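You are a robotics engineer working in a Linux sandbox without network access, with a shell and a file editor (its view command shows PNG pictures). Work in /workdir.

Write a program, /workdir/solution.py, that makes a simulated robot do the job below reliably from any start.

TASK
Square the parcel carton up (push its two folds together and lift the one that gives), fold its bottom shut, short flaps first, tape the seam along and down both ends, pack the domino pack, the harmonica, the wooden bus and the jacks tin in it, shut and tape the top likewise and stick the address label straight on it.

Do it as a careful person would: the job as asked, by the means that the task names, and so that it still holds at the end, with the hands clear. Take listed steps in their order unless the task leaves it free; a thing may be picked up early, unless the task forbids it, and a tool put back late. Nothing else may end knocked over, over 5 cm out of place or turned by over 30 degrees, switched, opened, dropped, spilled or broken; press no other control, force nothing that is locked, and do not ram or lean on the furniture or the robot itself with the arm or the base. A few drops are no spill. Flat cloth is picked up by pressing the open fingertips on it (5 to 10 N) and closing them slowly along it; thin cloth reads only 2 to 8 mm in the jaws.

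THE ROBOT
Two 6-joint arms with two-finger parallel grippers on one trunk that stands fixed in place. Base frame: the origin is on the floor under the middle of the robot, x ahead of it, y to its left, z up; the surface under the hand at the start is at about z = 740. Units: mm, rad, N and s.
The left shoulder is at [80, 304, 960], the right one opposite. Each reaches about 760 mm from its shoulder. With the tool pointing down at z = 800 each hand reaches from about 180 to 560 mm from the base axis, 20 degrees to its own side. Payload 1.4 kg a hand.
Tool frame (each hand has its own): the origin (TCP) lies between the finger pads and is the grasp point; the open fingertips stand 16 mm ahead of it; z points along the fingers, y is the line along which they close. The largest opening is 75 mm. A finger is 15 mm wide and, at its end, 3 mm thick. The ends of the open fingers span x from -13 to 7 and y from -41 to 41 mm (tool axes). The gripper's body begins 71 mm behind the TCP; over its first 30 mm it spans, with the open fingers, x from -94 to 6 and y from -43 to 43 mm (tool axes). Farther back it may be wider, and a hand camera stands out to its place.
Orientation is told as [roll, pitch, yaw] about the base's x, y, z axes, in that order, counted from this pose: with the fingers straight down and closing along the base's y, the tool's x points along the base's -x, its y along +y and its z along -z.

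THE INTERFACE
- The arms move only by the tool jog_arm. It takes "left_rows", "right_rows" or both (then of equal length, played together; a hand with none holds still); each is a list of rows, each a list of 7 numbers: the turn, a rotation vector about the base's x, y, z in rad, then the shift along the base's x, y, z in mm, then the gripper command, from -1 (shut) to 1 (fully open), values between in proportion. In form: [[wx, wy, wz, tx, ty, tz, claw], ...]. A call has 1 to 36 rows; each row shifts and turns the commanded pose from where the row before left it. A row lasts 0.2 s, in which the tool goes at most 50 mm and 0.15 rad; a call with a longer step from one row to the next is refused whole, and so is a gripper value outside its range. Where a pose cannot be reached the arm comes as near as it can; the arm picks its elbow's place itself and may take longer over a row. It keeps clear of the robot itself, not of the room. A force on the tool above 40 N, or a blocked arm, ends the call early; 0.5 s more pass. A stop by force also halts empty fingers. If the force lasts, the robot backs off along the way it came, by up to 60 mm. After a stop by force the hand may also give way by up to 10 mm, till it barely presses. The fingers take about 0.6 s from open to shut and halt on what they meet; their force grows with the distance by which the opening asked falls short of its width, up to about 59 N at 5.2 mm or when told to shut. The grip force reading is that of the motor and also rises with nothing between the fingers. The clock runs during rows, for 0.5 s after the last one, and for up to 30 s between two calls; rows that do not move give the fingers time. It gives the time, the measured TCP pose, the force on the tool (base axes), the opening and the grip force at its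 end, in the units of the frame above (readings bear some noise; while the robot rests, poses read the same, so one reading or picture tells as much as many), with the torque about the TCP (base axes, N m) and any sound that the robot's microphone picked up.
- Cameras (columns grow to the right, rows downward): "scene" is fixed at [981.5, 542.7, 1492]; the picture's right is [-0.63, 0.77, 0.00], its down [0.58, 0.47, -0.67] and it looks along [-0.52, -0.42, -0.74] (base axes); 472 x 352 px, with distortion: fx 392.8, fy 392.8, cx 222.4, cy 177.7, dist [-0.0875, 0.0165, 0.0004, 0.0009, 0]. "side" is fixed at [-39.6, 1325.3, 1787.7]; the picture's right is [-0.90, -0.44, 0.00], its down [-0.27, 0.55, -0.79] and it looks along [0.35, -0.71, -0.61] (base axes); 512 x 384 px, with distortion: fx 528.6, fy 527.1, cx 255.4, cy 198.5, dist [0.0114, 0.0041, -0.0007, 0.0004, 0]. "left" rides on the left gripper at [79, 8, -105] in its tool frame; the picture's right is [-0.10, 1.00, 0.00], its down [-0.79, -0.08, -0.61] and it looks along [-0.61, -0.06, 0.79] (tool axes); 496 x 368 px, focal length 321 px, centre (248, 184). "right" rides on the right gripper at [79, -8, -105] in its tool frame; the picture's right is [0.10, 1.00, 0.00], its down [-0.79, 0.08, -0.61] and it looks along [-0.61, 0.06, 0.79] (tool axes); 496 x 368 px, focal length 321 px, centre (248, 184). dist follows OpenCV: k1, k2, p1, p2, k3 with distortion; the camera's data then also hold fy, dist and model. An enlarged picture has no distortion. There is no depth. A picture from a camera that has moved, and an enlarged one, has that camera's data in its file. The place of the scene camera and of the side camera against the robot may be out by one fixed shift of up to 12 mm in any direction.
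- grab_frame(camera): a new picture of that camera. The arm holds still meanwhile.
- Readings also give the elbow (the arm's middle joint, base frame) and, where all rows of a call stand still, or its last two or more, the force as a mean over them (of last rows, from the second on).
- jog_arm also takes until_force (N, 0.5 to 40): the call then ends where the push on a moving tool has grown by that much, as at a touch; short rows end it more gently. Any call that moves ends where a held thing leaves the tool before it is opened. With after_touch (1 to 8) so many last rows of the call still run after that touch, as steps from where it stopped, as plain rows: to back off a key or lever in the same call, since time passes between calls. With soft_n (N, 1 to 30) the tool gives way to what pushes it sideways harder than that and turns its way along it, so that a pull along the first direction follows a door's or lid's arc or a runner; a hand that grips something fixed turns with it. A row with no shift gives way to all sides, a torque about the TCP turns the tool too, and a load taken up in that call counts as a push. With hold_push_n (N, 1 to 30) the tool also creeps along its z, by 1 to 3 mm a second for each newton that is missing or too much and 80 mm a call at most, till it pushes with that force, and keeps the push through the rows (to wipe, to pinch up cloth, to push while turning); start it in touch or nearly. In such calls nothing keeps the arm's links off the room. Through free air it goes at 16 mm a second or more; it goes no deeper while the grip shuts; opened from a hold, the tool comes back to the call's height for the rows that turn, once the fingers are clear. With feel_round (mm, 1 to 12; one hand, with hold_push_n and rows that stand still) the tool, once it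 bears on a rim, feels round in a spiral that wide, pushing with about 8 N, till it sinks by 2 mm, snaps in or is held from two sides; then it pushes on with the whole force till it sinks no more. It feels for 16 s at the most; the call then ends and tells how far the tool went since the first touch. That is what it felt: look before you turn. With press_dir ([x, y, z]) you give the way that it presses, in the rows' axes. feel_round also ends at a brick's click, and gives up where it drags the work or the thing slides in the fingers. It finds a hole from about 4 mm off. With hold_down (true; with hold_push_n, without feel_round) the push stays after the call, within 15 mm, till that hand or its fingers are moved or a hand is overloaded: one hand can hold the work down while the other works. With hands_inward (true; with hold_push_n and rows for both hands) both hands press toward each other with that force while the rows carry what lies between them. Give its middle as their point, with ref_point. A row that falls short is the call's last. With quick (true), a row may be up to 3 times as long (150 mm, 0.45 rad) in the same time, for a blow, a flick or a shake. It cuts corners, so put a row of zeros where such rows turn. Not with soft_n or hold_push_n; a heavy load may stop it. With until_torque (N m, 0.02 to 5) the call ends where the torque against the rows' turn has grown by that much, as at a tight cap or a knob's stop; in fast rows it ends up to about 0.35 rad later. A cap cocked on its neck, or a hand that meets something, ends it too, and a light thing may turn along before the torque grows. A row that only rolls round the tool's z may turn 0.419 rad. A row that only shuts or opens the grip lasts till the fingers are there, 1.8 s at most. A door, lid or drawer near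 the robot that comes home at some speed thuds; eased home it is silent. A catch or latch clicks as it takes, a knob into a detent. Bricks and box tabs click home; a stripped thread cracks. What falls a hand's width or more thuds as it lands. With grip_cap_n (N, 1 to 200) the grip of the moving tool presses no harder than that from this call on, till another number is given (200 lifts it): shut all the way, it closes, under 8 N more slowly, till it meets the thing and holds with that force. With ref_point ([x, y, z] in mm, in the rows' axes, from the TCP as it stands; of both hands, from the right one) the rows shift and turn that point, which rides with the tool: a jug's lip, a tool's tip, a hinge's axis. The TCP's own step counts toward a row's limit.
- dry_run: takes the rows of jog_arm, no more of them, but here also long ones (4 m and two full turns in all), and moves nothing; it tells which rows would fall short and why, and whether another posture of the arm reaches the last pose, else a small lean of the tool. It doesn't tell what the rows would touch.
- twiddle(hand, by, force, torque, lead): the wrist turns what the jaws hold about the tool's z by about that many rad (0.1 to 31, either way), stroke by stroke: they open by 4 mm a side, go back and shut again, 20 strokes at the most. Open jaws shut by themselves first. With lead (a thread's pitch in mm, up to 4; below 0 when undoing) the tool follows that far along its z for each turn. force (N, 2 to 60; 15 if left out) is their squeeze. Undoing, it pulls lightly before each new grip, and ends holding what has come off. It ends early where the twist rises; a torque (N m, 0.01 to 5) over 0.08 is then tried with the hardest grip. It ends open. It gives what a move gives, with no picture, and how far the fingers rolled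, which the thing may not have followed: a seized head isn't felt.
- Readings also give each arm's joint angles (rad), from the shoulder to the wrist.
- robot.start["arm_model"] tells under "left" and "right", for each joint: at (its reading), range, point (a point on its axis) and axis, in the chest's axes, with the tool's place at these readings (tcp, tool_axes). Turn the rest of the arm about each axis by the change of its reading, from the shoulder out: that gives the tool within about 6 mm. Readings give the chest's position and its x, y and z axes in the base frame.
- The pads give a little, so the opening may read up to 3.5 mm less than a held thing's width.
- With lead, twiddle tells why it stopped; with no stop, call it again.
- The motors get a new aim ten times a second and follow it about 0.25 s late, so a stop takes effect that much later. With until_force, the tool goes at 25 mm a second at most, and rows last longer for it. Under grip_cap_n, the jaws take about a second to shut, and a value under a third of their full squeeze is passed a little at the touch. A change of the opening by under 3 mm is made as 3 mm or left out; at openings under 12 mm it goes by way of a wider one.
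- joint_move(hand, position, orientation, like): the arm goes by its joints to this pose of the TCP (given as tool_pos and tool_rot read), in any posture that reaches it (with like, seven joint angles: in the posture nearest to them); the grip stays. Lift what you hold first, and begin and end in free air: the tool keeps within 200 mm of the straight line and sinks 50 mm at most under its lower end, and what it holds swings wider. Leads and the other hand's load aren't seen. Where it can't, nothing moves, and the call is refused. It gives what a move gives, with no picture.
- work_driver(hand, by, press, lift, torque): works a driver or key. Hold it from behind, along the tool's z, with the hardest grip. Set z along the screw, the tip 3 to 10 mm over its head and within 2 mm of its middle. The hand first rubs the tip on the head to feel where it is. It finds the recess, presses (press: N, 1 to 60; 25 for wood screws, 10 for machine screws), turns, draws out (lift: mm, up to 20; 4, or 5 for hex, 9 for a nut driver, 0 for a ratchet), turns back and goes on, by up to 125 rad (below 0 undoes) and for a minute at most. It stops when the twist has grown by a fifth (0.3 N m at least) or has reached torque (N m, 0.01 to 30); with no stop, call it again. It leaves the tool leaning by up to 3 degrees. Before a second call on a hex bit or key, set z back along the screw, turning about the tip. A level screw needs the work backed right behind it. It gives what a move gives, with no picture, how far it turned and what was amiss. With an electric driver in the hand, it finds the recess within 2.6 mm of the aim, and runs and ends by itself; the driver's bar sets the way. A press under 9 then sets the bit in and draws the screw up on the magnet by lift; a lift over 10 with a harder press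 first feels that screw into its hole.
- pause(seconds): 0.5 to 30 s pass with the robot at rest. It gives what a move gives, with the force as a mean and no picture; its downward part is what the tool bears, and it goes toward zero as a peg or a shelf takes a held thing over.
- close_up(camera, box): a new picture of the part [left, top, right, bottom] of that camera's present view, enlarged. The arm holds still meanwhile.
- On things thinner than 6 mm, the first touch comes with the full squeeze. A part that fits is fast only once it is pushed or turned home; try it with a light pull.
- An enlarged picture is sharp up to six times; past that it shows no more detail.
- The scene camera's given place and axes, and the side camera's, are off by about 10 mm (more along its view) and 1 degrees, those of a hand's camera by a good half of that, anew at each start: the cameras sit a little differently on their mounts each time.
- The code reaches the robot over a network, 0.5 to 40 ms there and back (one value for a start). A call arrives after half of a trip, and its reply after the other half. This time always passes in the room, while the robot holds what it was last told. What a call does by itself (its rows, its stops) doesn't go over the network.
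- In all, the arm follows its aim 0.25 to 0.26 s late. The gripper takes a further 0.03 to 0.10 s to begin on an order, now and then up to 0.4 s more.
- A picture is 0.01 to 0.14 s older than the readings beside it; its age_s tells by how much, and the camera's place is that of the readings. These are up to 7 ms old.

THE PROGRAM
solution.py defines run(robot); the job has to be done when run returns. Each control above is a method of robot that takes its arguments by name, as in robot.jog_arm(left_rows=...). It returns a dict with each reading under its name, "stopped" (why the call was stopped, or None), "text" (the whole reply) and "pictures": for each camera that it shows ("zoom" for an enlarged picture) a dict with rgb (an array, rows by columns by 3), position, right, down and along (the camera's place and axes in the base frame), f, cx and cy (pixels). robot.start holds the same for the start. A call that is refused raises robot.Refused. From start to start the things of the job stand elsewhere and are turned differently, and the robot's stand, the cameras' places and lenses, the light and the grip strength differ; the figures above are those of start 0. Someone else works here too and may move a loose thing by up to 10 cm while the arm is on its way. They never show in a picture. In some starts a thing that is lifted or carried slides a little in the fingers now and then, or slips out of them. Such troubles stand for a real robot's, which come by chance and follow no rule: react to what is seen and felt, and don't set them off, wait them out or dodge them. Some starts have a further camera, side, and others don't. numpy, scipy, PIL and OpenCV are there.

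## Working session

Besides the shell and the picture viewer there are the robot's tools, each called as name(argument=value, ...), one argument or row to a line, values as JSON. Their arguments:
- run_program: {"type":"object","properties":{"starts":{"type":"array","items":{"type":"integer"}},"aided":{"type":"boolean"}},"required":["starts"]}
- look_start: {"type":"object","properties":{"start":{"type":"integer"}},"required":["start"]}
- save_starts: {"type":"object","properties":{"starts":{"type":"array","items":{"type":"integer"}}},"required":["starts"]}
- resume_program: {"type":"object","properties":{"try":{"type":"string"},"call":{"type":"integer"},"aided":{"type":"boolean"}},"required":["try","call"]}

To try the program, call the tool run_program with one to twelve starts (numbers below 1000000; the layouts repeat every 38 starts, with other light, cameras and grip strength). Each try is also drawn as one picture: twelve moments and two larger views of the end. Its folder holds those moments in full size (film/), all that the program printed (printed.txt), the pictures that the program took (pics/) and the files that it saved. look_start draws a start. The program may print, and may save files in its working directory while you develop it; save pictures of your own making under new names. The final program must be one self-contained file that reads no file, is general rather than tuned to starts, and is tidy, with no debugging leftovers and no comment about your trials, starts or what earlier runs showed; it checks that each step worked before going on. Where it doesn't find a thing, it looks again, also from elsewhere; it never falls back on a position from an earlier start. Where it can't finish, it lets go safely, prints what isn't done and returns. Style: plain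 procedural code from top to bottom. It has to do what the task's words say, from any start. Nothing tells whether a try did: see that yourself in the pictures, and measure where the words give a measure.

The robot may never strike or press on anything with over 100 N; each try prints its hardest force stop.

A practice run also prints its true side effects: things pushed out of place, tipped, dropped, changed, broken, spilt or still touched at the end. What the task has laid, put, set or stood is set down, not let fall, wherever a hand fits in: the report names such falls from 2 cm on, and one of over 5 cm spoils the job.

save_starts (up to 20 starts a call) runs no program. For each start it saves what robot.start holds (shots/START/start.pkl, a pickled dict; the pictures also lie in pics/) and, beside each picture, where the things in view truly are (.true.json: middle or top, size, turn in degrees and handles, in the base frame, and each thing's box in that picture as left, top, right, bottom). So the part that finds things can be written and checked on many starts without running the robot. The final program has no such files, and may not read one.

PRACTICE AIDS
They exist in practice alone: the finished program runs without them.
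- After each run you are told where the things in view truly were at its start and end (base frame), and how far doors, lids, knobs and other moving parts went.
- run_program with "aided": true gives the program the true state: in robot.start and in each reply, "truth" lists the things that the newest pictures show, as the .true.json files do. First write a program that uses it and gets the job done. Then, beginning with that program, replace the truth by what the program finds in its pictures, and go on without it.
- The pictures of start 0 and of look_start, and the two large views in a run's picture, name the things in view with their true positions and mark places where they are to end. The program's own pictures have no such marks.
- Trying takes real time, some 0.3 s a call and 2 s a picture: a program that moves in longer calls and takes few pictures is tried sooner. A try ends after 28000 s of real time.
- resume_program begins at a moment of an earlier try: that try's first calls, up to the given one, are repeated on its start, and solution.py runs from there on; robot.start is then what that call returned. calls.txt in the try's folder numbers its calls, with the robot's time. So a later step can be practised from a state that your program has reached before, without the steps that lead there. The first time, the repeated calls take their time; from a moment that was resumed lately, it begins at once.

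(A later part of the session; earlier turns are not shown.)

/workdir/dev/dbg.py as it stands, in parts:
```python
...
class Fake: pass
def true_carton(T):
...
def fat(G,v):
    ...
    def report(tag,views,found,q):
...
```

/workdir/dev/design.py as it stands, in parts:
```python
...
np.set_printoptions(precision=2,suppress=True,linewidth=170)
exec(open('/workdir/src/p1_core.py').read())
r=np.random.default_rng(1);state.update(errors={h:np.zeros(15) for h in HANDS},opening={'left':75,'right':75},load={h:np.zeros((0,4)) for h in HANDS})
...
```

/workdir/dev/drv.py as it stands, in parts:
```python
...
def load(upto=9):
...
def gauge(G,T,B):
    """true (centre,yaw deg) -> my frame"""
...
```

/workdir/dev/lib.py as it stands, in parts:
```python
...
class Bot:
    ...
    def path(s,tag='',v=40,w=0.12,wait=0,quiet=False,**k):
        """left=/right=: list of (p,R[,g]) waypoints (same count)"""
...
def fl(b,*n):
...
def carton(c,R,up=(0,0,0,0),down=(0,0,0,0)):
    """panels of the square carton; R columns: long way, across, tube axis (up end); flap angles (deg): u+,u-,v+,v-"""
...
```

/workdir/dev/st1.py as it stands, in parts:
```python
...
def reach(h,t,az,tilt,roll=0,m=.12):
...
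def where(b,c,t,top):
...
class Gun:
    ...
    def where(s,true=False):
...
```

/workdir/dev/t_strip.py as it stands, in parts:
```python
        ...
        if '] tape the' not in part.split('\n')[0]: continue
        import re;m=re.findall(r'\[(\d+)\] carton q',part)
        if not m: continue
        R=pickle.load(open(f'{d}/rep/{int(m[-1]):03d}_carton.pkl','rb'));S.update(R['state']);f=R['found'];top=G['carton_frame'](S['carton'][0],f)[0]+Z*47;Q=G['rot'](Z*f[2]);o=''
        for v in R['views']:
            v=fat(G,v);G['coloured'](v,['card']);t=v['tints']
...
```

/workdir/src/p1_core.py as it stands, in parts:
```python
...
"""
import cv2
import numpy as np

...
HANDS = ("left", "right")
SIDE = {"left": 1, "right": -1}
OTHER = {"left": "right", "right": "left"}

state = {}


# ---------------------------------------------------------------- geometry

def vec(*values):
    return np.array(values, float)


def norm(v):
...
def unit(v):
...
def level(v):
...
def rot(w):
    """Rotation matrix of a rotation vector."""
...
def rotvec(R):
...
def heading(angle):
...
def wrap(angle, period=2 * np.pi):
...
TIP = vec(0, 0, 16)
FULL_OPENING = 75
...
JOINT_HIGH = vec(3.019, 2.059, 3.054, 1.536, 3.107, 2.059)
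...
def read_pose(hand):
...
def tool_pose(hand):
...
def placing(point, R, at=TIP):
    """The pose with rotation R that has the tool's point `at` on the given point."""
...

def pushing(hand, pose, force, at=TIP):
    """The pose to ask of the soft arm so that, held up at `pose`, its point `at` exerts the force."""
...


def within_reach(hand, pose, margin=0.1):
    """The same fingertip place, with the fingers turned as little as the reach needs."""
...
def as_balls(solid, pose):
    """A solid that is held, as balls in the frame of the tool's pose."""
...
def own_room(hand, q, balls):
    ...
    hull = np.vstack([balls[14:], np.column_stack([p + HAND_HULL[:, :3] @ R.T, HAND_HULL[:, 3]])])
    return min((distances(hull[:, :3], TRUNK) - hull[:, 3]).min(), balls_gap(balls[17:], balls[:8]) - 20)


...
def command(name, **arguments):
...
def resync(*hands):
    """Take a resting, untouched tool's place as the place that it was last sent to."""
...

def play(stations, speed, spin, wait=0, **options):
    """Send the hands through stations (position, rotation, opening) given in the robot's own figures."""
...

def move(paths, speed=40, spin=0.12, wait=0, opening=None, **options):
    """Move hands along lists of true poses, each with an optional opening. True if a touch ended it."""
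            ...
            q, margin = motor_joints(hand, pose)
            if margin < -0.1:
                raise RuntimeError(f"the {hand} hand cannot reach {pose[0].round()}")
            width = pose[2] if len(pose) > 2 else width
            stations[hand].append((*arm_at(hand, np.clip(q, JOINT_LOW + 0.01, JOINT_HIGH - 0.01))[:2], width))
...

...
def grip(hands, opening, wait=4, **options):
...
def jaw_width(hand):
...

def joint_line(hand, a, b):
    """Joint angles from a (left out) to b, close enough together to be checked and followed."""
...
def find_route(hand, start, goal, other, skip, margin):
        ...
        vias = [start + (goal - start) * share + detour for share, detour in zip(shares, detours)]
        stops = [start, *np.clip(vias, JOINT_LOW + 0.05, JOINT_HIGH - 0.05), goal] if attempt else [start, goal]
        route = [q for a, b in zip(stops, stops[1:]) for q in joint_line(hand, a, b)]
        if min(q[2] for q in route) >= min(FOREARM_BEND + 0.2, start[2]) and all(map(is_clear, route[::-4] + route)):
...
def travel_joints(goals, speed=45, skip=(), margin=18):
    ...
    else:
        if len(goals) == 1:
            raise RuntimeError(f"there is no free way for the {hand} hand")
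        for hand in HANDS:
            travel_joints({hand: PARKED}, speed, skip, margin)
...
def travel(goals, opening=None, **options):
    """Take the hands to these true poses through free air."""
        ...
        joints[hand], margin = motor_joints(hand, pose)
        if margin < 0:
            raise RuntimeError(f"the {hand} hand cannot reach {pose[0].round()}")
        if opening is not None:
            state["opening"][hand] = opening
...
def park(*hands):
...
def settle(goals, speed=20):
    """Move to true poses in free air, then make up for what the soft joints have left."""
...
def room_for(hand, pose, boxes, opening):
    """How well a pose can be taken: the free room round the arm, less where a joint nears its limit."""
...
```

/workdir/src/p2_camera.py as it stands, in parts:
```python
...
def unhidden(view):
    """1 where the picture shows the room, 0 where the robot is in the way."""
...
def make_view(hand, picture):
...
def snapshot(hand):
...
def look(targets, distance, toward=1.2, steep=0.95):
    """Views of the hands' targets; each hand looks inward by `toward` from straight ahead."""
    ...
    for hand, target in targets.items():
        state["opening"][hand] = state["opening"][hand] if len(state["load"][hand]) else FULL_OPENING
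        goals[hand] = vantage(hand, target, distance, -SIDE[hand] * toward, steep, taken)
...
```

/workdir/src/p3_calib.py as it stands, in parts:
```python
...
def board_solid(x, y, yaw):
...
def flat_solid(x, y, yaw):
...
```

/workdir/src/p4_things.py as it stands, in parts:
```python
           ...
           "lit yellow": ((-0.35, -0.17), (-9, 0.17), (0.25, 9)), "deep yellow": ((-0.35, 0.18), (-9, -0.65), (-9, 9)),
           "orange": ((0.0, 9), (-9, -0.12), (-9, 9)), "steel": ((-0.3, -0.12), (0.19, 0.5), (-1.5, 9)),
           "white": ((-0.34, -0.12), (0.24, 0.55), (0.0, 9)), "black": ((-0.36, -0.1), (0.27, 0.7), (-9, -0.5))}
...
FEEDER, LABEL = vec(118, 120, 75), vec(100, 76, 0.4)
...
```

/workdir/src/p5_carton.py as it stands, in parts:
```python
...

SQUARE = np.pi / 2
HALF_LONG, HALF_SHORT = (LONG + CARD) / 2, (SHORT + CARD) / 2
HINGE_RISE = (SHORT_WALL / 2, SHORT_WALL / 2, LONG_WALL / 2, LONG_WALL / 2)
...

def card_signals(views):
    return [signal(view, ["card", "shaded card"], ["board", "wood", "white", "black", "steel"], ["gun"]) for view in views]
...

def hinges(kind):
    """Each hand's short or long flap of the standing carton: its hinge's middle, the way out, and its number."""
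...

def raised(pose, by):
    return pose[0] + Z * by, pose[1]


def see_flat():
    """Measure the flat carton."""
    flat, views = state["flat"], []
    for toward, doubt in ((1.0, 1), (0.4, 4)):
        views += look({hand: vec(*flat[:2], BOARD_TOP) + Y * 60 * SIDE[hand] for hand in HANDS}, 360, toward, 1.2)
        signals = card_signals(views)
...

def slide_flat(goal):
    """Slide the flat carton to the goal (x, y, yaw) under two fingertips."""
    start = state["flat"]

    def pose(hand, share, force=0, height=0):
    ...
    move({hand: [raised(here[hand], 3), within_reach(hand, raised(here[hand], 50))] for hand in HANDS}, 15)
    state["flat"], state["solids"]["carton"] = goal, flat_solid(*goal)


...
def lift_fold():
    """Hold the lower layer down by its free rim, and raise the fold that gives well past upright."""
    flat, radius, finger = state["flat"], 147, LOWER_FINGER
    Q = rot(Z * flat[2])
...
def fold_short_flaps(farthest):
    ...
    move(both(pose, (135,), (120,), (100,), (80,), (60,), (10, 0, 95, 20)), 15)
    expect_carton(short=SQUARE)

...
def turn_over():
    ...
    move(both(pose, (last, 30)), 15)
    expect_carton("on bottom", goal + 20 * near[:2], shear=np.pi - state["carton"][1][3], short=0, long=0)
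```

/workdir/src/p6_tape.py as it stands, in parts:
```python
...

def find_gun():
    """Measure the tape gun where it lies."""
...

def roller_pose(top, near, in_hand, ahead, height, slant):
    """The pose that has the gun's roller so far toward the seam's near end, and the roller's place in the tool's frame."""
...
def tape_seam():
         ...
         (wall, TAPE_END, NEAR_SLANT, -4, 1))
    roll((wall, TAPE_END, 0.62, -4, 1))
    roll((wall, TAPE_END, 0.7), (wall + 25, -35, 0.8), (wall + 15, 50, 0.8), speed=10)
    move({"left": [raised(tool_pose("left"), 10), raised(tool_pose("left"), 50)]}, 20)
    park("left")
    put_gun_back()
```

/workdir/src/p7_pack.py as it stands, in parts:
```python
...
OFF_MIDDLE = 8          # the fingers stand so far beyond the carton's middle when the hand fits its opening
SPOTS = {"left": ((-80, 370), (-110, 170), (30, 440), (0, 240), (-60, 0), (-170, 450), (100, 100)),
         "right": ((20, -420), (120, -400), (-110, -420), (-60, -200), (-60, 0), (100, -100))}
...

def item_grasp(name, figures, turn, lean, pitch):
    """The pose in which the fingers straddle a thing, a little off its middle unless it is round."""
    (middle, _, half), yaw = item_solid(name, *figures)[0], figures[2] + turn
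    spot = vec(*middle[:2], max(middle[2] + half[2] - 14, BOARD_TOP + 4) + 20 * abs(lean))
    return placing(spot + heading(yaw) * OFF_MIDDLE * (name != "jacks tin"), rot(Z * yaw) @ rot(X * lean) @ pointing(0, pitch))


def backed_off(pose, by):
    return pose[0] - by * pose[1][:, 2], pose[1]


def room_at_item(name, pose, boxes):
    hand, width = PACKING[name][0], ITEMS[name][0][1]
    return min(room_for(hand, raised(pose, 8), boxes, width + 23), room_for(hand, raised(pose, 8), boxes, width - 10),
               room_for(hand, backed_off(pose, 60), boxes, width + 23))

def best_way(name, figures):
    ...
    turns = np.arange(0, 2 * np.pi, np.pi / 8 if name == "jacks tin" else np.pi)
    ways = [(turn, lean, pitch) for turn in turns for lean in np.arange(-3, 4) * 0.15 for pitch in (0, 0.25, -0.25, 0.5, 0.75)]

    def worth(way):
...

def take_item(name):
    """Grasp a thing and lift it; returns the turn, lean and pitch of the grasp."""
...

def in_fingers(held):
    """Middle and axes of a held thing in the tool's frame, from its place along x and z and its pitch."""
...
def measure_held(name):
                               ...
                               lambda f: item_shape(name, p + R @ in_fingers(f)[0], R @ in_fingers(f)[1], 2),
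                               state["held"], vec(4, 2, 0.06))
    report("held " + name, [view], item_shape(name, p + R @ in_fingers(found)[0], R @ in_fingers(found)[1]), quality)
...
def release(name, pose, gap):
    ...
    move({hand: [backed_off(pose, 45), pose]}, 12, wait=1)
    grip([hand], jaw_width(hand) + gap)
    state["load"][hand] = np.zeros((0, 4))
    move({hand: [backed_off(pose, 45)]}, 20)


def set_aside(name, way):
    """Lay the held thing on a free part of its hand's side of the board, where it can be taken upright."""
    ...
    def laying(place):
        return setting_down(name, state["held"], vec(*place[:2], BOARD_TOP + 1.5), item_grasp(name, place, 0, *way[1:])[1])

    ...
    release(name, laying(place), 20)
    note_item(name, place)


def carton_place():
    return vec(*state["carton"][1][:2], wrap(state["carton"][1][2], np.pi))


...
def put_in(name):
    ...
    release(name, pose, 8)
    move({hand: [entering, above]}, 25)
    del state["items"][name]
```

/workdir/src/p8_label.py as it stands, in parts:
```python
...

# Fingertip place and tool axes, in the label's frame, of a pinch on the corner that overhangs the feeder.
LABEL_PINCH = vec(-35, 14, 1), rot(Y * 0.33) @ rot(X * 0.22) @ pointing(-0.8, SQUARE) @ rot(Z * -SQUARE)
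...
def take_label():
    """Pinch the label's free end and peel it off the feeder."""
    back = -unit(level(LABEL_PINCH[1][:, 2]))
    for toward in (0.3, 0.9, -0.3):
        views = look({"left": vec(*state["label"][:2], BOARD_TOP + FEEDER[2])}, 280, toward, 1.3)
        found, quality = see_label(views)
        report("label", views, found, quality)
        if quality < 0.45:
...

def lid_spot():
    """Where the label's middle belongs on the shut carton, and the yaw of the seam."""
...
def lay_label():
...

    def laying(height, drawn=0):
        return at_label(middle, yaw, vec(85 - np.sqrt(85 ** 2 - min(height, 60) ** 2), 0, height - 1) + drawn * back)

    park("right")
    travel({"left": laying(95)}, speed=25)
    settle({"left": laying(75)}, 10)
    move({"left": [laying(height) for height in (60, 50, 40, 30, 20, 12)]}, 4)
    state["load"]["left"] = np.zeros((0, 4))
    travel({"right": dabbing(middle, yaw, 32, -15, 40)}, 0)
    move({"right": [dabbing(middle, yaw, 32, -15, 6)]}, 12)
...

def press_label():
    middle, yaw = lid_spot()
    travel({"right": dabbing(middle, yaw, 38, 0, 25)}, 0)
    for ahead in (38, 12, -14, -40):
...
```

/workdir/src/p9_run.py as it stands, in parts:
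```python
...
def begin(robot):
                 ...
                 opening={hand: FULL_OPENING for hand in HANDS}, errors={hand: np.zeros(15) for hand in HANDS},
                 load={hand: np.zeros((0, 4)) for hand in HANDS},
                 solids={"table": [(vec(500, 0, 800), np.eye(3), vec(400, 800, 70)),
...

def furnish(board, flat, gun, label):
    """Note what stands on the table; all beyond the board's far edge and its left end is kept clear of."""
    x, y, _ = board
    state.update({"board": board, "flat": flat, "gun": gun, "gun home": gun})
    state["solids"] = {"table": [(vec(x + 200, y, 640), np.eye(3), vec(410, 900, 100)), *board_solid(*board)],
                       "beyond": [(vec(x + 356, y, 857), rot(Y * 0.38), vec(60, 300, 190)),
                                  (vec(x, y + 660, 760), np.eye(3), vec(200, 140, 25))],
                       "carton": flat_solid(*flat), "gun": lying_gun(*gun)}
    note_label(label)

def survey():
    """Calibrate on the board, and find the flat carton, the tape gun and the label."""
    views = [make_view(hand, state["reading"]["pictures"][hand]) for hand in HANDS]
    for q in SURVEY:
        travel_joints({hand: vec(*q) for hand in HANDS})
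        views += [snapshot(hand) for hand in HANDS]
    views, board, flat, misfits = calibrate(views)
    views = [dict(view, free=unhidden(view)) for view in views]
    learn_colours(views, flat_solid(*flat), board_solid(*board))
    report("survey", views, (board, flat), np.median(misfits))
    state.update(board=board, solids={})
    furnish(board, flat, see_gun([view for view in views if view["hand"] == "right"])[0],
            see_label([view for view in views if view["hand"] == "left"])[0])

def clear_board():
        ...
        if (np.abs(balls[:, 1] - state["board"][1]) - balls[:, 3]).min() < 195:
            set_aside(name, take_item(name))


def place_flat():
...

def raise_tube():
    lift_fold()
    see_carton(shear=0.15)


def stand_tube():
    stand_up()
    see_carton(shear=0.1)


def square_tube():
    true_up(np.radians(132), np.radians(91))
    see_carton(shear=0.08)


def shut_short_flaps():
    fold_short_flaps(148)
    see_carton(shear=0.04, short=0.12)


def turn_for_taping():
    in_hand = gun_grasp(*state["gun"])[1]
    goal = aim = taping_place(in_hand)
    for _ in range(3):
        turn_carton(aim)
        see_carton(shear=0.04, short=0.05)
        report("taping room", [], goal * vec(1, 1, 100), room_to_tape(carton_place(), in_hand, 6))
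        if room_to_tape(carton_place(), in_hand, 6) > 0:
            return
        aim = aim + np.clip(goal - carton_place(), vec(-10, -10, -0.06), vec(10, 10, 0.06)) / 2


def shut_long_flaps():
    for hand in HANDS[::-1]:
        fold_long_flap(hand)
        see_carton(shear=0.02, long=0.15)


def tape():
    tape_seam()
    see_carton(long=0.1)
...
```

View /workdir/v/a.png

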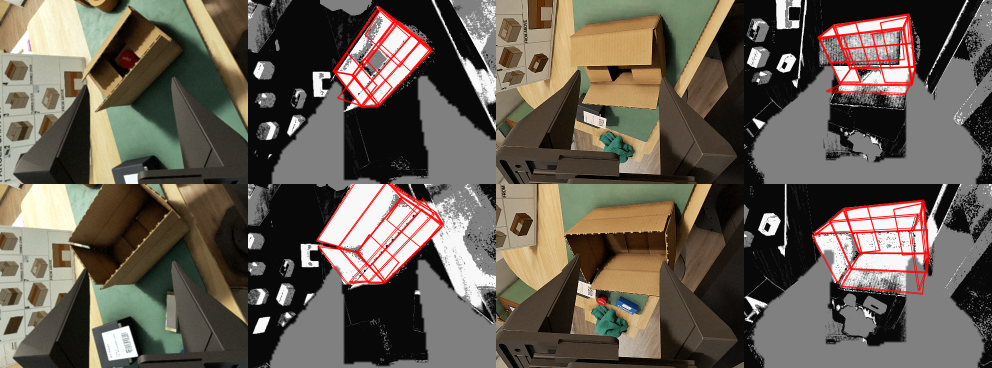

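```bash
cd /workdir; export OMP_NUM_THREADS=1; cat > dev/t_carton.py <<'E'
"""refit saved carton reports with variants of the signal: python t_carton.py RUNGLOB"""
import sys;sys.path.insert(0,'/workdir/dev')
from dbg import *
G=load();S=G['state'];vec=G['vec'];deg=np.degrees
def variant(V,k):
    if k is None: return V,G['card_signals'](V)
    W=[];sg=[]
    for v in V:
        over=cv2.erode(G['silhouette'](v,G['board_solid'](*S['board'])),np.ones((7,7)))
        G['coloured'](v,['card']);v=dict(v,free=v['free']*np.where(over,1,k).astype('f4'))
        a=G['signal'](v,["card","shaded card","wood","orange"],["board","white","black","steel"],["gun"])
        b=G['signal'](v,["card","shaded card","orange"],["board","wood","white","black","steel"],["gun"])
        W.append(v);sg.append(np.where(over,a,b))
    return W,sg
KS=(None,.5,.25,.1)
def job(f):
    R=pickle.load(open(f,'rb'));S.update(R['state']);st,fg=S['carton'];fg=fg.copy();V0=[fat(G,v) for v in R['views'][:2]]
    try: c,Q,th,now=true_carton(R['T'])
    except Exception: return
    g=gauge(G,R['all'],S['board']);c=g(dict(centre=c,yaw=0))[0];y=np.arctan2(Q[1,0],Q[0,0])+g(dict(centre=[0,0,0],yaw=0))[1]
    end='top' if st=='on bottom' else 'bottom';fl=[now.get(n+' '+end+' flap',np.nan) for n in('left','right','back','front')]
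    fixed=st=='on bottom' or fg[4]>1
    if fixed: fg[3]=np.pi/2
    fg[4:6]=np.pi/2*(fg[4]>1);out=[]
    for k in KS:
        V,sg=variant(V0,k);sp=vec(12,12,.08,.003 if fixed else .08,*[.12 if fg[4] else .003]*2,.2,.2)
        r=G['fit_shape'](V,sg,lambda f:G['carton_solid'](st,[*f,*fg[3:]]),fg[:3],2*sp[:3],10)[0]
        fd,q=G['fit_shape'](V,sg,lambda f:G['carton_solid'](st,f),vec(*r,*fg[3:]),sp*vec(.5,.5,.5,1,1,1,1,1),22)
        e=G['carton_frame'](st,fd)[0]-c
        out.append([q,e[0],e[1],deg(G['wrap'](fd[2]-y,np.pi)),np.nan if fixed else deg(fd[3]-th),np.mean(deg(fd[4:6]))-np.mean(fl[:2]) if fg[4] else np.nan,np.abs(np.sort(deg(fd[6:]))-np.sort(fl[2:])).max()])
    return out
if __name__=='__main__':
    from multiprocessing import Pool
    F=[f for g in sys.argv[1:] for f in sorted(glob.glob(f'/workdir/runs/{g}_*/rep/*_carton.pkl'))]
    O=np.array([o for o in Pool(2).map(job,F) if o]);np.set_printoptions(precision=2,suppress=True,linewidth=150);print(len(O),'q x y yaw shear short long')
    for i,k in enumerate(KS): print(k,'mean',np.nanmean(O[:,i],0),'sd',np.nanstd(O[:,i],0),'max',np.nanmax(np.abs(O[:,i]),0)[1:].round(0),'qmin',np.sort(O[:,i,0])[:3])
E
time timeout 560 python3 dev/t_carton.py 090 088
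```

```text
101 q x y yaw shear short long
None mean [ 0.76  1.16  1.34  0.2  -0.19 -4.51  7.63] sd [0.11 2.4  1.3  0.69 0.79 3.19 9.16] max [ 9.  4.  2.  2. 15. 51.] qmin [0.37 0.37 0.37]
0.5 mean [ 0.81  1.99  1.32  0.14 -0.04 -5.19  4.56] sd [0.07 1.58 1.25 0.61 0.54 3.5  6.08] max [ 5.  4.  2.  1. 16. 38.] qmin [0.51 0.51 0.51]
0.25 mean [ 0.81  2.21  1.28  0.13  0.05 -4.47  4.64] sd [0.08 1.61 1.27 0.62 0.49 2.72 5.7 ] max [ 6.  4.  2.  1. 10. 31.] qmin [0.5 0.5 0.5]
0.1 mean [ 0.81  2.37  1.3   0.14  0.1  -4.34  4.3 ] sd [0.08 1.7  1.19 0.59 0.54 3.15 4.54] max [ 6.  4.  2.  1. 13. 26.] qmin [0.49 0.49 0.49]
real	4m40.491s
user	9m1.788s
sys	0m0.185s
```

```bash
cd /workdir; export OMP_NUM_THREADS=1; mkdir -p old; cp -r src old/src_090; python3 - <<'E'
def edit(f,*pairs):
    s=open('src/'+f).read()
    for a,b in pairs:
        assert s.count(a)==1,(f,a[:60],s.count(a));s=s.replace(a,b)
    open('src/'+f,'w').write(s)
def between(f,a,b):
    s=open('src/'+f).read();i=s.index(a);return s[i:s.index(b,i)] if b else s[i:]
edit('p1_core.py',
('import cv2\n','import re\n\nimport cv2\n'),
('''state = {}

''','''state = {}


def require(condition, complaint):
    if not condition:
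        raise RuntimeError(complaint)

'''),
('''def pushing(hand,''','''def raised(pose, by):
    return pose[0] + Z * by, pose[1]


def backed_off(pose, by):
    return pose[0] - by * pose[1][:, 2], pose[1]


def pushing(hand,'''),
('balls[:8]) - 20)','balls[:8]) - 8)'),
(between('p1_core.py','def play(','def move('),'''def play(stations, speed, spin, wait=0, patience=4, **options):
    """Send the hands through stations (position, rotation, opening) given in the robot's own figures.

    A station that proves just out of reach is left out. True if a touch ended the move."""
    rows, aims, legs = {hand: [] for hand in stations}, {hand: [state["aim"][hand]] for hand in stations}, []
    for number, leg in enumerate(zip(*stations.values())):
        steps = {hand: (rotvec(R @ aims[hand][-1][1].T), p - aims[hand][-1][0], opening)
                 for hand, (p, R, opening) in zip(stations, leg)}
        count = int(max(max(norm(w) / spin, norm(d) / speed) for w, d, _ in steps.values())) + 1
        legs += [number] * count
        for hand, (w, d, opening) in steps.items():
            p, R = aims[hand][-1]
            rows[hand] += [[*(w / count), *(d / count), 2 * opening / FULL_OPENING - 1]] * count
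            aims[hand] += [(p + d * k / count, rot(w * k / count) @ R) for k in range(1, count + 1)]
    legs += legs[-1:] * wait
    for hand in stations:
        rows[hand] += [[0] * 6 + rows[hand][-1][6:]] * wait
        aims[hand] += aims[hand][-1:] * wait
        state["opening"][hand] = stations[hand][-1][2]
    for first in range(0, len(legs), 36):
        batch = {hand + "_rows": np.array(rows[hand][first:first + 36]).tolist() for hand in stations}
        reply = command("jog_arm", **batch, **options)
        state["heard"] += reply["text"]
        if reply["stopped"]:
            resync(*stations)
            require("until_force" in options, reply["stopped"])
            return True
        short = re.search(r"out of reach.*?\\(row (\\d+)", reply["text"])
        done = min(first + (int(short[1]) if short else 36), len(legs))
        state["aim"].update({hand: aims[hand][done] for hand in stations})
        if short and patience and legs[done - 1] < legs[-1]:
            rest = {hand: path[legs[done - 1] + 1:] for hand, path in stations.items()}
            return play(rest, speed, spin, wait, patience - 1, **options)
        if short:
            require(all(norm(read_pose(hand)[0] - aims[hand][-1][0]) < 25 for hand in stations), "a pose is out of reach")
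            break
    return False


'''),
('''            if margin < -0.1:
                raise RuntimeError(f"the {hand} hand cannot reach {pose[0].round()}")
''','''            require(margin > -0.1, f"the {hand} hand cannot reach {pose[0].round()}")
'''),
('''def joint_line(hand, a, b):''','''def pick_up(hand, name, pose):
    """Note that the hand has taken a thing while at this pose."""
    state["holding"][hand], state["load"][hand] = name, as_balls(state["solids"].pop(name), pose)


def let_go(hand):
    state["holding"][hand], state["load"][hand] = None, np.zeros((0, 4))


def joint_line(a, b):'''),
('joint_line(hand, a, b)]','joint_line(a, b)]'),
('JOINT_LOW + 0.05, JOINT_HIGH - 0.05','JOINT_LOW + 0.15, JOINT_HIGH - 0.15'),
('''        if len(goals) == 1:
            raise RuntimeError(f"there is no free way for the {hand} hand")
''','''        require(len(goals) == 2, f"there is no free way for the {hand} hand")
'''),
('''        if margin < 0:
            raise RuntimeError(f"the {hand} hand cannot reach {pose[0].round()}")
''','''        require(margin > 0, f"the {hand} hand cannot reach {pose[0].round()}")
'''))
edit('p2_camera.py',('state["opening"][hand] if len(state["load"][hand]) else','state["opening"][hand] if state["holding"][hand] else'))
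edit('p4_things.py',('''           "orange": (''','''           "tape": ((-9, 9), (-9, -0.25), (-9, 9)),
           "orange": ('''))
edit('p5_carton.py',
(between('p5_carton.py','def card_signals','def hinges('),'''def card_signal(view):
    """The view and its signal for card; as card and wood look alike, the part over the board counts most."""
    over_board = cv2.erode(silhouette(view, board_solid(*state["board"])), np.ones((7, 7)))
    view = dict(view, free=view["free"] * np.where(over_board, 1, 0.25).astype(np.float32))
    card, other = ["card", "shaded card", "orange"], ["board", "white", "black", "steel"]
    return view, np.where(over_board, signal(view, card + ["wood"], other, ["gun"]), signal(view, card, other + ["wood"], ["gun"]))


def fit_carton(views, signals, stance, guess, spread, doubt):
    rough = fit_shape(views, signals, lambda f: carton_solid(stance, [*f, *guess[3:]]), guess[:3], doubt * vec(24, 24, 0.16), 10)[0]
    return stance, fit_shape(views, signals, lambda f: carton_solid(stance, f), vec(*rough, *guess[3:]), spread, 22)[0]


def see_carton(shear=0.0, short=0.0, long=0.0):
    """Measure the carton, which is as expected or still as last seen; the arguments tell how unsure its angles are."""
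    guesses, views = [state["carton"], state["seen"]], []
    if guesses[0][0] == guesses[1][0] and (np.abs(guesses[0][1] - guesses[1][1]) < vec(30, 30, *[0.3] * 6)).all():
        guesses.pop()
    for toward, doubt in ((1.2, 1), (0.6, 4), (1.7, 6)):
        views += look({hand: carton_frame(*state["carton"])[0] + Z * 25 for hand in HANDS}, 450, toward)
        weighted, signals = zip(*map(card_signal, views))
        fits = [fit_carton(weighted, signals, *guess, vec(6, 6, 0.04, shear, short, short, long, long), doubt) for guess in guesses]
        best = max(fits, key=lambda fit: covered(weighted, signals, carton_solid(*fit)))
        report("carton", views, best, likeness(weighted, signals, carton_solid(*best)))
        if likeness(weighted, signals, carton_solid(*best)) > 0.55:
            state["carton"] = state["seen"] = best
            state["views"] = views
            expect_carton()
            return best[1]
    raise RuntimeError("the carton is not where or how it should be")


def carton_place():
    return vec(*state["carton"][1][:2], wrap(state["carton"][1][2], np.pi))


'''),
('''def raised(pose, by):
    return pose[0] + Z * by, pose[1]


''',''),
(between('p5_carton.py','def see_flat','def slide_flat'),'''def note_flat(flat):
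    state["carton"] = state["seen"] = "lying", raised_tube(flat, FLAT_SHEAR)
    state["solids"]["carton"] = flat_solid(*flat)


def flat_place():
    """Where (x, y, yaw) the lying carton is, or would be if it were folded flat."""
    x, y, yaw, shear = state["carton"][1][:4]
    return vec(*(vec(x, y) - heading(yaw)[:2] * SHORT / 2 * (1 - np.cos(shear))), yaw - SQUARE)


def see_flat():
    """Measure the flat carton."""
    flat, views = flat_place(), []
    for toward, doubt in ((1.0, 1), (0.4, 4)):
        views += look({hand: vec(*flat[:2], BOARD_TOP) + Y * 60 * SIDE[hand] for hand in HANDS}, 360, toward, 1.2)
        weighted, signals = zip(*map(card_signal, views))
        found = fit_shape(weighted, signals, lambda f: flat_solid(*f), flat, vec(25, 25, 0.1) * doubt, 10)[0]
        found, quality = fit_shape(weighted, signals, lambda f: flat_solid(*f), found, vec(4, 4, 0.02), 10)
        report("flat", views, found, quality)
        if quality > 0.8:
            note_flat(found)
            return found
    raise RuntimeError("the flat carton is not to be seen")


'''),
('SQUARE = np.pi / 2\n','SQUARE, FLAT_SHEAR = np.pi / 2, 0.035\n'),
('    start = state["flat"]\n','    start = flat_place()\n'),
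('    state["flat"], state["solids"]["carton"] = goal, flat_solid(*goal)\n','    note_flat(goal)\n'),
('flat, radius, finger = state["flat"], 147','flat, radius, finger = flat_place(), 147'),
('expect_carton(short=SQUARE)','expect_carton(shear=SQUARE, short=SQUARE)'),
('shear=np.pi - state["carton"][1][3], short=0, long=0)','short=0, long=0)'))

edit('p6_tape.py',
(between('p6_tape.py','def find_gun','def roller_pose'),'''def note_gun(figures):
    state["gun"], state["solids"]["gun"] = figures, lying_gun(*figures)


def find_gun():
    """Measure the tape gun where it lies."""
    views = []
    for toward, distance in ((0, 330), (0.8, 400), (-0.8, 400)):
        views += look({"right": vec(*state["gun"][:2], BOARD_TOP)}, distance, toward, 1.3)
        found, quality = see_gun(views)
        report("gun", views, found, quality)
        if quality > 0.6:
            note_gun(found)
            return found
    raise RuntimeError("the tape gun is not to be seen")


def gun_signal(view):
    return signal(view, ["red", "orange"], ["board", "wood", "white", "card"])


def gun_still_there():
    view = snapshot("right")
    found, quality = fit_shape([view], [gun_signal(view)], lambda f: lying_gun(*f, nose=False), state["gun"], vec(15, 15, 0.06))
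    report("gun", [view], found, quality)
    return quality > 0.4 and norm(found[:2] - state["gun"][:2]) < 14


def take_gun():
    for _ in range(4):
        grasp, state["in hand"] = gun_grasp(*find_gun())
        travel({"right": raised(grasp, 65)}, opening=55)
        move({"right": [raised(grasp, 40)]}, 20)
        if gun_still_there() and not move({"right": [grasp]}, 20, until_force=16):
            grip(["right"], 0, 5, grip_cap_n=200)
            if 17 < jaw_width("right") < 27:
                pick_up("right", "gun", grasp)
                state["gun home"] = state.get("gun home", state["gun"])
                move({"right": [raised(grasp, 80)]}, 20)
                return
            grip(["right"], 55)
        move({"right": [raised(grasp, 80)]})
    raise RuntimeError("the tape gun cannot be taken")


def measure_gun_in_hand():
    """Where the gun sits in the fingers, from the hand's own camera."""
    view = snapshot("right")
    (p, R), (middle, turned) = view["tool"], state["in hand"]

    def held(f):
        return rot(f[3:]) @ middle + f[:3], rot(f[3:]) @ turned

    found, quality = fit_shape([view], [gun_signal(view)], lambda f: gun_solid(p + R @ held(f)[0], R @ held(f)[1], nose=False),
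                               np.zeros(6), vec(3, 0.5, 3, 0.01, 0.08, 0.01))
    state["in hand"] = held(found)
    report("held gun", [view], found, quality)
    require(quality > 0.7, "the tape gun does not sit right in the fingers")


def put_gun_back():
    x, y, yaw = state["gun home"]
    middle, turned = state["in hand"]
    R = rot(Z * yaw) @ turned.T
    pose = vec(x, y, BOARD_TOP + GUN_HALF_WIDTH) - R @ middle, R
    travel({"right": raised(pose, 50)}, speed=30)
    settle({"right": raised(pose, 15)})
    move({"right": [raised(pose, -4)]}, 5, wait=1)
    grip(["right"], 55)
    let_go("right")
    note_gun(state.pop("gun home"))
    move({"right": [raised(pose, 75)]})


'''),
('''    roll((wall, TAPE_END, 0.62, -4, 1))
''','''    in_one_piece = "rip" in state["heard"] and "snap" not in state["heard"]
    for slant in (0.62, 0.52, 0.42):
        if "snap" not in state["heard"]:
            roll((wall, TAPE_END, slant, -4, 1))
'''),
('''    park("left")
    put_gun_back()
''','''    park("left")
    put_gun_back()
    return in_one_piece


def seam_taped():
    """Whether the latest views show tape, or its gleam, on every stretch of the seam."""
    top, Q = carton_frame(*state["carton"])[0] + Z * (LONG_WALL + CARD) / 2, rot(Z * carton_place()[2])
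    signals = [signal(view, ["tape", "white"], ["card"]) for view in state["views"]]
    shares = [likeness(state["views"], signals, [(top + Q @ X * along, Q, vec(25, 10, 0.1))]) for along in (-75, -25, 25, 75)]
    report("seam", [], shares, min(shares))
    return min(shares) > 0
'''))

edit('p7_pack.py',
(between('p7_pack.py','def item_grasp','def room_at_item'),'''def item_grasp(name, figures, turn, lean, pitch):
    """The pose in which the fingers straddle a thing, a little off its middle unless it is round."""
    (middle, _, half), yaw, width = item_solid(name, *figures)[0], figures[2] + turn, ITEMS[name][0][1]
    height = max(middle[2] + half[2] - 14 - width / 2 * abs(lean), BOARD_TOP + 4 + (width + SPARE) / 2 * abs(lean))
    spot = vec(*middle[:2], height) + heading(yaw) * OFF_MIDDLE * (name != "jacks tin")
    return placing(spot, rot(Z * yaw) @ rot(X * lean) @ pointing(0, pitch))


'''),
('boxes, width + 23), room_for(hand, raised','boxes, width + SPARE), room_for(hand, raised'),
('backed_off(pose, 60), boxes, width + 23))','backed_off(pose, 60), boxes, width + SPARE))'),
('SPOTS = {','SPARE = 23              # by so much the fingers open wider than a thing\nSPOTS = {'),
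('''    ways = [(turn, lean, pitch) for turn in turns for lean in np.arange(-3, 4) * 0.15 for pitch in (0, 0.25, -0.25, 0.5, 0.75)]
''','''    _, width, height = ITEMS[name][0]
    leans = np.linspace(-1, 1, 5) * (height - 13) / (width + SPARE / 2)        # both fingers still bear on its sides
    ways = [(turn, lean, pitch) for turn in turns for lean in leans for pitch in (0, 0.25, -0.25, 0.5, 0.75)]
'''),
(between('p7_pack.py','def take_item','def in_fingers'),'''def item_still_there(name):
    """Measure a thing anew from where its hand is, and seek it if it has gone."""
    hand, before = PACKING[name][0], state["items"][name]
    view = snapshot(hand)
    found, quality = see_item(name, [view], before)
    report(name, [view], found, quality)
    if quality < 0.4:
        move({hand: [within_reach(hand, backed_off(tool_pose(hand), 30))]})
        find_items(hand, [name], [before[:2]])
        return False
    found[2] = before[2] + wrap(found[2] - before[2], np.pi) * (name != "jacks tin")
    note_item(name, found)
    return norm(found[:2] - before[:2]) < 15 and abs(found[2] - before[2]) < 0.2


def take_item(name):
    """Grasp a thing and lift it; returns the turn, lean and pitch of the grasp."""
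    hand, width = PACKING[name][0], ITEMS[name][0][1]
    park(OTHER[hand])
    for _ in range(6):
        way = state["way"] = best_way(name, state["items"][name])
        p, R = item_grasp(name, state["items"][name], *way)
        travel({hand: within_reach(hand, (p + R @ vec(25, 0, -95), R))}, width + SPARE, skip=[name])
        if not item_still_there(name):
            continue
        settle({hand: backed_off(item_grasp(name, state["items"][name], *way), 40)}, 30)
        if not item_still_there(name):
            continue
        grasp = item_grasp(name, state["items"][name], *way)
        if not move({hand: [backed_off(grasp, 28), grasp]}, 12, until_force=12):
            grip([hand], 0, 7, grip_cap_n=18)
            if 0.55 * width < jaw_width(hand) < width + 6:
                middle = (state["solids"][name][0][0] - grasp[0]) @ grasp[1]
                state["held"] = vec(middle[0], middle[2], way[2])
                pick_up(hand, name, grasp)
                move({hand: [backed_off(grasp, 60)]}, 20)
                return way
            grip([hand], width + SPARE)
        move({hand: [backed_off(grasp, 60)]})
    raise RuntimeError(f"the {name} cannot be taken")


'''),
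('''    grip([hand], jaw_width(hand) + gap)
    state["load"][hand] = np.zeros((0, 4))
''','''    require(jaw_width(hand) > 10, f"the {name} has slipped from the fingers")
    grip([hand], min(jaw_width(hand) + gap, FULL_OPENING))
    let_go(hand)
'''),
('''    move({hand: [backed_off(pose, 45)]}, 20)


def set_aside(name, way):''','''

def set_aside(name):'''),
('0, *way[1:])[1])','0, *state["way"][1:])[1])'),
('''    note_item(name, place)


def carton_place():
    return vec(*state["carton"][1][:2], wrap(state["carton"][1][2], np.pi))
''','''    note_item(name, place)
    move({hand: [backed_off(laying(place), 45)]}, 20)
'''),
('''    move({hand: [entering, above]}, 25)
    del state["items"][name]
''','''    del state["items"][name]
    move({hand: [backed_off(pose, 45), entering, above]}, 22)
'''),
('state["held"], vec(4, 2, 0.06))','state["held"], vec(6, 3, 0.1))'))

edit('p8_label.py',
(between('p8_label.py','# Fingertip place','def lid_spot'),'''# The pinch on the corner that overhangs the feeder: the fingertips' place and turn on the label,
# the tool's axes in the label's frame, and the tilt that keeps the hand off the lid.
PINCH, PINCH_AXES, PINCH_TILT = vec(-35, 14, 0), pointing(-0.8, SQUARE) @ rot(Z * -SQUARE), rot(Y * 0.33) @ rot(X * 0.22)
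PINCH_BACK = -unit(level((PINCH_TILT @ PINCH_AXES)[:, 2]))
LABEL_ON_LID = vec(0, 29, 0)


def note_label(figures):
    state["label"], state["solids"]["label"] = figures, label_solid(*figures)
    state["solids"]["feeder"] = feeder_solid(*(figures[:2] + 33 * heading(figures[2])[:2]), figures[2])


def at_label(middle, yaw, offset=(0, 0, 0), pinch=PINCH):
    Q = rot(Z * yaw)
    return placing(middle + Q @ (vec(*pinch[:2], 1) + offset), Q @ rot(Z * pinch[2]) @ PINCH_TILT @ PINCH_AXES)


def pinched_label(pose, pinch):
    """The label as a solid, hanging flat from the fingers."""
    Q = pose[1] @ PINCH_AXES.T @ rot(Z * -pinch[2])
    return [(pose[0] + pose[1] @ TIP - Q @ vec(*pinch[:2], 0), Q, LABEL / 2)]


def label_in_fingers():
    """Let the label hang before the other hand's camera, and measure how it is held."""
    x, y, _ = state["board"]
    travel({"left": placing(vec(390, y + 190, 1010), pointing(0, 0.2))}, speed=25)
    pose = tool_pose("left")
    view = look({"right": pinched_label(pose, PINCH)[0][0]}, 300, SQUARE, 0.5)[0]
    found, quality = fit_shape([view], [signal(view, ["white"], ["board", "wood", "card", "shaded card"])],
                               lambda f: pinched_label(pose, f), PINCH, vec(5, 5, 0.1))
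    report("hanging label", [view], found, quality)
    state["pinch"] = found if quality > 0.5 else PINCH
    return quality > 0.5


def label_on_feeder():
    for toward in (0.3, 0.9):
        views = look({"left": vec(*state["label"][:2], BOARD_TOP + FEEDER[2])}, 280, toward, 1.3)
        found, quality = see_label(views)
        report("label", views, found, quality)
        if quality > 0.6 and norm(found[:2] - state["label"][:2]) < 120:
            note_label(found)
            return True
    return False


def take_label():
    """Pinch the label's free end and peel it off the feeder."""
    require(label_on_feeder(), "the label is not on its feeder")
    middle, yaw = vec(*state["label"][:2], BOARD_TOP + FEEDER[2]), state["label"][2]
    travel({"left": at_label(middle, yaw, 45 * PINCH_BACK)}, 30)
    settle({"left": at_label(middle, yaw, 35 * PINCH_BACK)})
    move({"left": [at_label(middle, yaw)]}, 12)
    grip(["left"], 0, 5, grip_cap_n=200)
    state["solids"]["label"] = [(middle - Z * 15, rot(Z * yaw), vec(50, 38, 20))]
    pick_up("left", "label", at_label(middle, yaw))
    move({"left": [at_label(middle, yaw, offset) for offset in ((-8, 0, 12), (-28, 0, 40), (-50, 0, 90))]}, 8)
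    if not label_in_fingers() and label_on_feeder():
        let_go("left")
        raise RuntimeError("the label has stayed on its feeder")


def put_label_back():
    middle, yaw = vec(*state["label"][:2], BOARD_TOP + FEEDER[2]), state["label"][2]
    travel({"left": at_label(middle, yaw, (0, 0, 80))}, speed=25)
    move({"left": [at_label(middle, yaw, (0, 0, 3))]}, 8)
    grip(["left"], 30)
    let_go("left")
    move({"left": [at_label(middle, yaw, 60 * PINCH_BACK)]}, 12)


'''),
('''    back = -unit(level(LABEL_PINCH[1][:, 2]))

    def laying(height, drawn=0):
        return at_label(middle, yaw, vec(85 - np.sqrt(85 ** 2 - min(height, 60) ** 2), 0, height - 1) + drawn * back)
''','''
    def laying(height, drawn=0):
        offset = vec(85 - np.sqrt(85 ** 2 - min(height, 60) ** 2), 0, height - 1) + drawn * PINCH_BACK
        return at_label(middle, yaw, offset, state["pinch"])
'''),
('''    state["load"]["left"] = np.zeros((0, 4))
''','''    let_go("left")
    state["label laid"] = True
'''),
('''def press_label():
    middle, yaw = lid_spot()
''','''def see_laid_label():
    """The middle and yaw of the label on the lid."""
    middle, yaw = lid_spot()
    views = []
    for toward in (0.3, 1.2):
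        views += look({hand: middle for hand in HANDS}, 330, toward, 1.2)
        signals = [signal(view, ["white"], ["card", "shaded card", "tape", "board"]) for view in views]
        found, quality = fit_shape(views, signals, lambda f: label_solid(*f, middle[2] + 2), vec(*middle[:2], yaw), vec(12, 12, 0.1))
        report("label", views, found, quality)
        if quality > 0.5:
            return vec(*found[:2], middle[2]), found[2]
    raise RuntimeError("the label is not on the lid")


def press_label(middle, yaw):
'''))

edit('p9_run.py',
('load={hand: np.zeros((0, 4)) for hand in HANDS},','load={hand: np.zeros((0, 4)) for hand in HANDS}, holding=dict.fromkeys(HANDS),'),
('''    state.update({"board": board, "flat": flat, "gun": gun, "gun home": gun})
''',''),
('''vec(200, 140, 25))],
                       "carton": flat_solid(*flat), "gun": lying_gun(*gun)}
''','''vec(200, 140, 25))]}
    note_flat(flat)
    note_gun(gun)
'''),
('def furnish(board, flat, gun, label):','def furnish(flat, gun, label):'),
('''left end is kept clear of."""
    x, y, _ = board
''','''left end is kept clear of."""
    x, y, _ = state["board"]
'''),
('*board_solid(*board)],','*board_solid(*state["board"])],'),
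('[make_view(hand, state["reading"]["pictures"][hand]) for hand in HANDS]','[snapshot(hand) for hand in HANDS]'),
('''    views = [dict(view, free=unhidden(view)) for view in views]
''','''    report("survey", views, (board, flat), np.median(misfits))
    require(len(misfits) > 300 and np.median(misfits) < 1.5, "the board and the flat carton cannot be made out")
    views = [dict(view, free=unhidden(view)) for view in views]
'''),
('''    report("survey", views, (board, flat), np.median(misfits))
    state.update(board''','''    state.update(board'''),
('furnish(board, flat, see_gun','furnish(flat, see_gun'),
('            set_aside(name, take_item(name))\n','            take_item(name)\n            set_aside(name)\n'),
(between('p9_run.py','def raise_tube',None),'''def raise_tube():
    if state["carton"][1][3] < 0.25:
        place_flat()
    if state["carton"][1][3] < 1.05:
        lift_fold()
        require(see_carton(shear=0.15)[3] > 1.05, "the fold has not stayed up")


def stand_tube():
    if state["carton"][0] == "lying":
        stand_up()
        see_carton(shear=0.1)
    require(state["carton"][0] == "on flaps", "the carton has not stood up")


def square_tube():
    true_up(np.radians(132), np.radians(91))
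    require(abs(see_carton(shear=0.08)[3] - SQUARE) < 0.11, "the carton is not square")


def shut_short_flaps():
    if abs(wrap(state["carton"][1][2] - SQUARE, np.pi)) > 0.15 or norm(carton_place()[:2] - work_place(SQUARE)[:2]) > 35:
        turn_carton(work_place(SQUARE))
        see_carton()
        require(abs(wrap(state["carton"][1][2] - SQUARE, np.pi)) < 0.15, "the carton has not turned")
    fold_short_flaps(148)
    require(see_carton(short=0.2)[4:6].min() > 1.25, "a short flap has sprung back")
    expect_carton(short=SQUARE)


def turn_for_taping():
    in_hand = gun_grasp(*state["gun"])[1]
    goal = aim = taping_place(in_hand)
    for _ in range(3):
        turn_carton(aim)
        see_carton()
        report("taping room", [], goal * vec(1, 1, 100), room_to_tape(carton_place(), in_hand, 6))
        if room_to_tape(carton_place(), in_hand, 6) > 0:
            return
        aim = aim + np.clip(goal - carton_place(), vec(-10, -10, -0.06), vec(10, 10, 0.06)) / 2
    require(room_to_tape(carton_place(), in_hand) > -5, "the ends of the seam are out of reach")


def shut_long_flaps():
    for hand in HANDS[::-1]:
        fold_long_flap(hand)
        require(see_carton(long=0.2)[4 + hinges("long")[hand][2]] > 0.6, "a long flap has not folded")


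def tape():
    in_one_piece = tape_seam()
    flat = see_carton(long=0.15)[6:].min() > 1.25
    require(seam_taped() and flat and in_one_piece, "the seam is not taped from end to end")
    expect_carton(long=SQUARE)


def turn_up():
    if state["carton"][0] == "on flaps":
        turn_over()
        see_carton(long=0.1)
    require(state["carton"][0] == "on bottom", "the carton has not turned over")


def pack(name):
    if name not in state["items"]:
        return
    if reach_to_pack(carton_place()) < 0.15:
        turn_carton(packing_place())
        see_carton()
    if take_item(name)[2]:
        set_aside(name)
        take_item(name)
    put_in(name)
    see_carton()


def label():
    if "label laid" not in state:
        take_label()
        lay_label()
    press_label(*see_laid_label())
    skew = np.degrees(see_laid_label()[1] - lid_spot()[1])
    print(f"The label lies {abs(skew):.0f} degrees off the seam's line.")


STEPS = (("look the table over", survey), ("clear the board", clear_board),
         ("raise the fold", raise_tube), ("stand the carton up", stand_tube), ("square the carton", square_tube),
         ("fold the bottom's short flaps", shut_short_flaps), ("turn the carton for taping", turn_for_taping),
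         ("fold the bottom's long flaps", shut_long_flaps), ("tape the bottom", tape), ("turn the carton over", turn_up),
         *((f"pack the {name}", lambda name=name: pack(name)) for name in PACKING),
         ("fold the top's short flaps", shut_short_flaps), ("turn the carton for taping again", turn_for_taping),
         ("fold the top's long flaps", shut_long_flaps), ("tape the top", tape), ("stick the label on", label),
         ("take the hands away", lambda: park(*HANDS)))


def draw_back(hand):
    """Let go of the carton, note where a lost thing fell, and take the hand out of the work."""
    name, pose = state["holding"][hand], tool_pose(hand)
    if name not in (None, "label") and jaw_width(hand) < 10:
        let_go(hand)
        if name == "gun":
            note_gun(vec(*pose[0][:2], state["gun"][2]))
        else:
            note_item(name, vec(*pose[0][:2], 0))
    resync(hand)
    if not state["holding"][hand]:
        grip([hand], max(jaw_width(hand), 30))
    move({hand: [within_reach(hand, backed_off(pose, 40)), within_reach(hand, raised(backed_off(pose, 40), 70))]}, 20)
    resync(hand)


def put_down(hand):
    name = state["holding"][hand]
    if name in PACKING:
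        set_aside(name)
    elif name:
        put_gun_back() if name == "gun" else put_label_back()
    park(hand)


def succeeds(what, action):
    try:
        action()
    except (RuntimeError, ValueError, state["robot"].Refused) as trouble:
        print(f"Could not {what}: {trouble}")
        return False
    return True


def achieved(what, step):
    """Try a step up to three times; after each mishap the hands are freed and the carton is measured anew."""
    for _ in range(3):
        if succeeds(what, step):
            return True
        for remedy in (draw_back, put_down):
            for hand in HANDS:
                succeeds(f"free the {hand} hand", lambda: remedy(hand))
        if "carton" in state and "label laid" not in state:
            succeeds("find the carton", lambda: see_carton(0.15 * (state["seen"][1][4] == 0), 0.1, 0.2))
    return False


def run(robot):
    begin(robot)
    for number, (what, step) in enumerate(STEPS):
        if not achieved(what, step):
            print("Not done:", ", ".join(what for what, _ in STEPS[number:]))
            return
    print("The parcel is packed, taped and labelled.")
'''))
E
cat dev/drv.py | head -30; grep -h "survey q" runs/0{88,89,90}*/log.txt | cut -c1-22 | tr '\n' ' '
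```

```text
"""dev driver: loads the parts into one namespace G and records pictures with truth"""
import glob,pickle,cv2,numpy as np,time
np.set_printoptions(precision=1,suppress=True,linewidth=200)
def load(upto=9):
    G={}
    for f in sorted(glob.glob('/workdir/src/p[0-9]_*.py'))[:upto]: exec(compile(open(f).read(),f,'exec'),G)
    return G
def pack(k): return dict(k,rgb=cv2.imencode('.png',k['rgb'])[1])
def unpack(k): return dict(k,rgb=cv2.imdecode(k['rgb'],1))
def survey(G,f,n=99):
    """views of a run-084 style recording"""
    V=pickle.load(open(f,'rb'));S=G['state'];H=G['HANDS'];T={};views=[]
    S.update(mount={},errors={h:np.zeros(15) for h in H},opening={h:75 for h in H},load={h:np.zeros((0,4)) for h in H})
    from lib import rpy_of
    for i in range(0,min(len(V),n),2):
        S['reading']={h+k:val for h,_,(p,R),_,_ in V[i:i+2] for k,val in(('_tool_pos',p),('_tool_rot',rpy_of(R)),('_grip_width',74.9))}
        for h,k,_,_,t in V[i:i+2]:
            views.append(G['make_view'](h,unpack(k)));T.update({a['name']:a for a in t or []})
    return (views[:18]+views[20:] if len(views)==22 else views),T

def calibrated(G,s):
    import os
    f=f'/workdir/dev/cache_{s}.pkl';V,T=survey(G,f'/workdir/runs/084_start{s}/survey.pkl')
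    if not os.path.exists(f):
        V,B,F,r=G['calibrate'](V);pickle.dump((G['state']['errors'],B,F),open(f,'wb'))
    E,B,F=pickle.load(open(f,'rb'));G['state']['errors']=E
    V=[G['place_camera'](v,E[v['hand']]) for v in V]
    return [dict(v,free=G['unhidden'](v)) for v in V],T,B,F
def gauge(G,T,B):
    """true (centre,yaw deg) -> my frame"""
[31] survey q0.42 boar [31] survey q0.47 boar [30] survey q0.50 boar [30] survey q0.57 boar [30] survey q0.67 boar [31] survey q0.48 boar [30] survey q0.63 boar [30] survey q0.53 boar [30] survey q0.67 boar [31] survey q0.48 boar [31] survey q0.42 boar [30] survey q0.61 boar [30] survey q0.55 boar 
```

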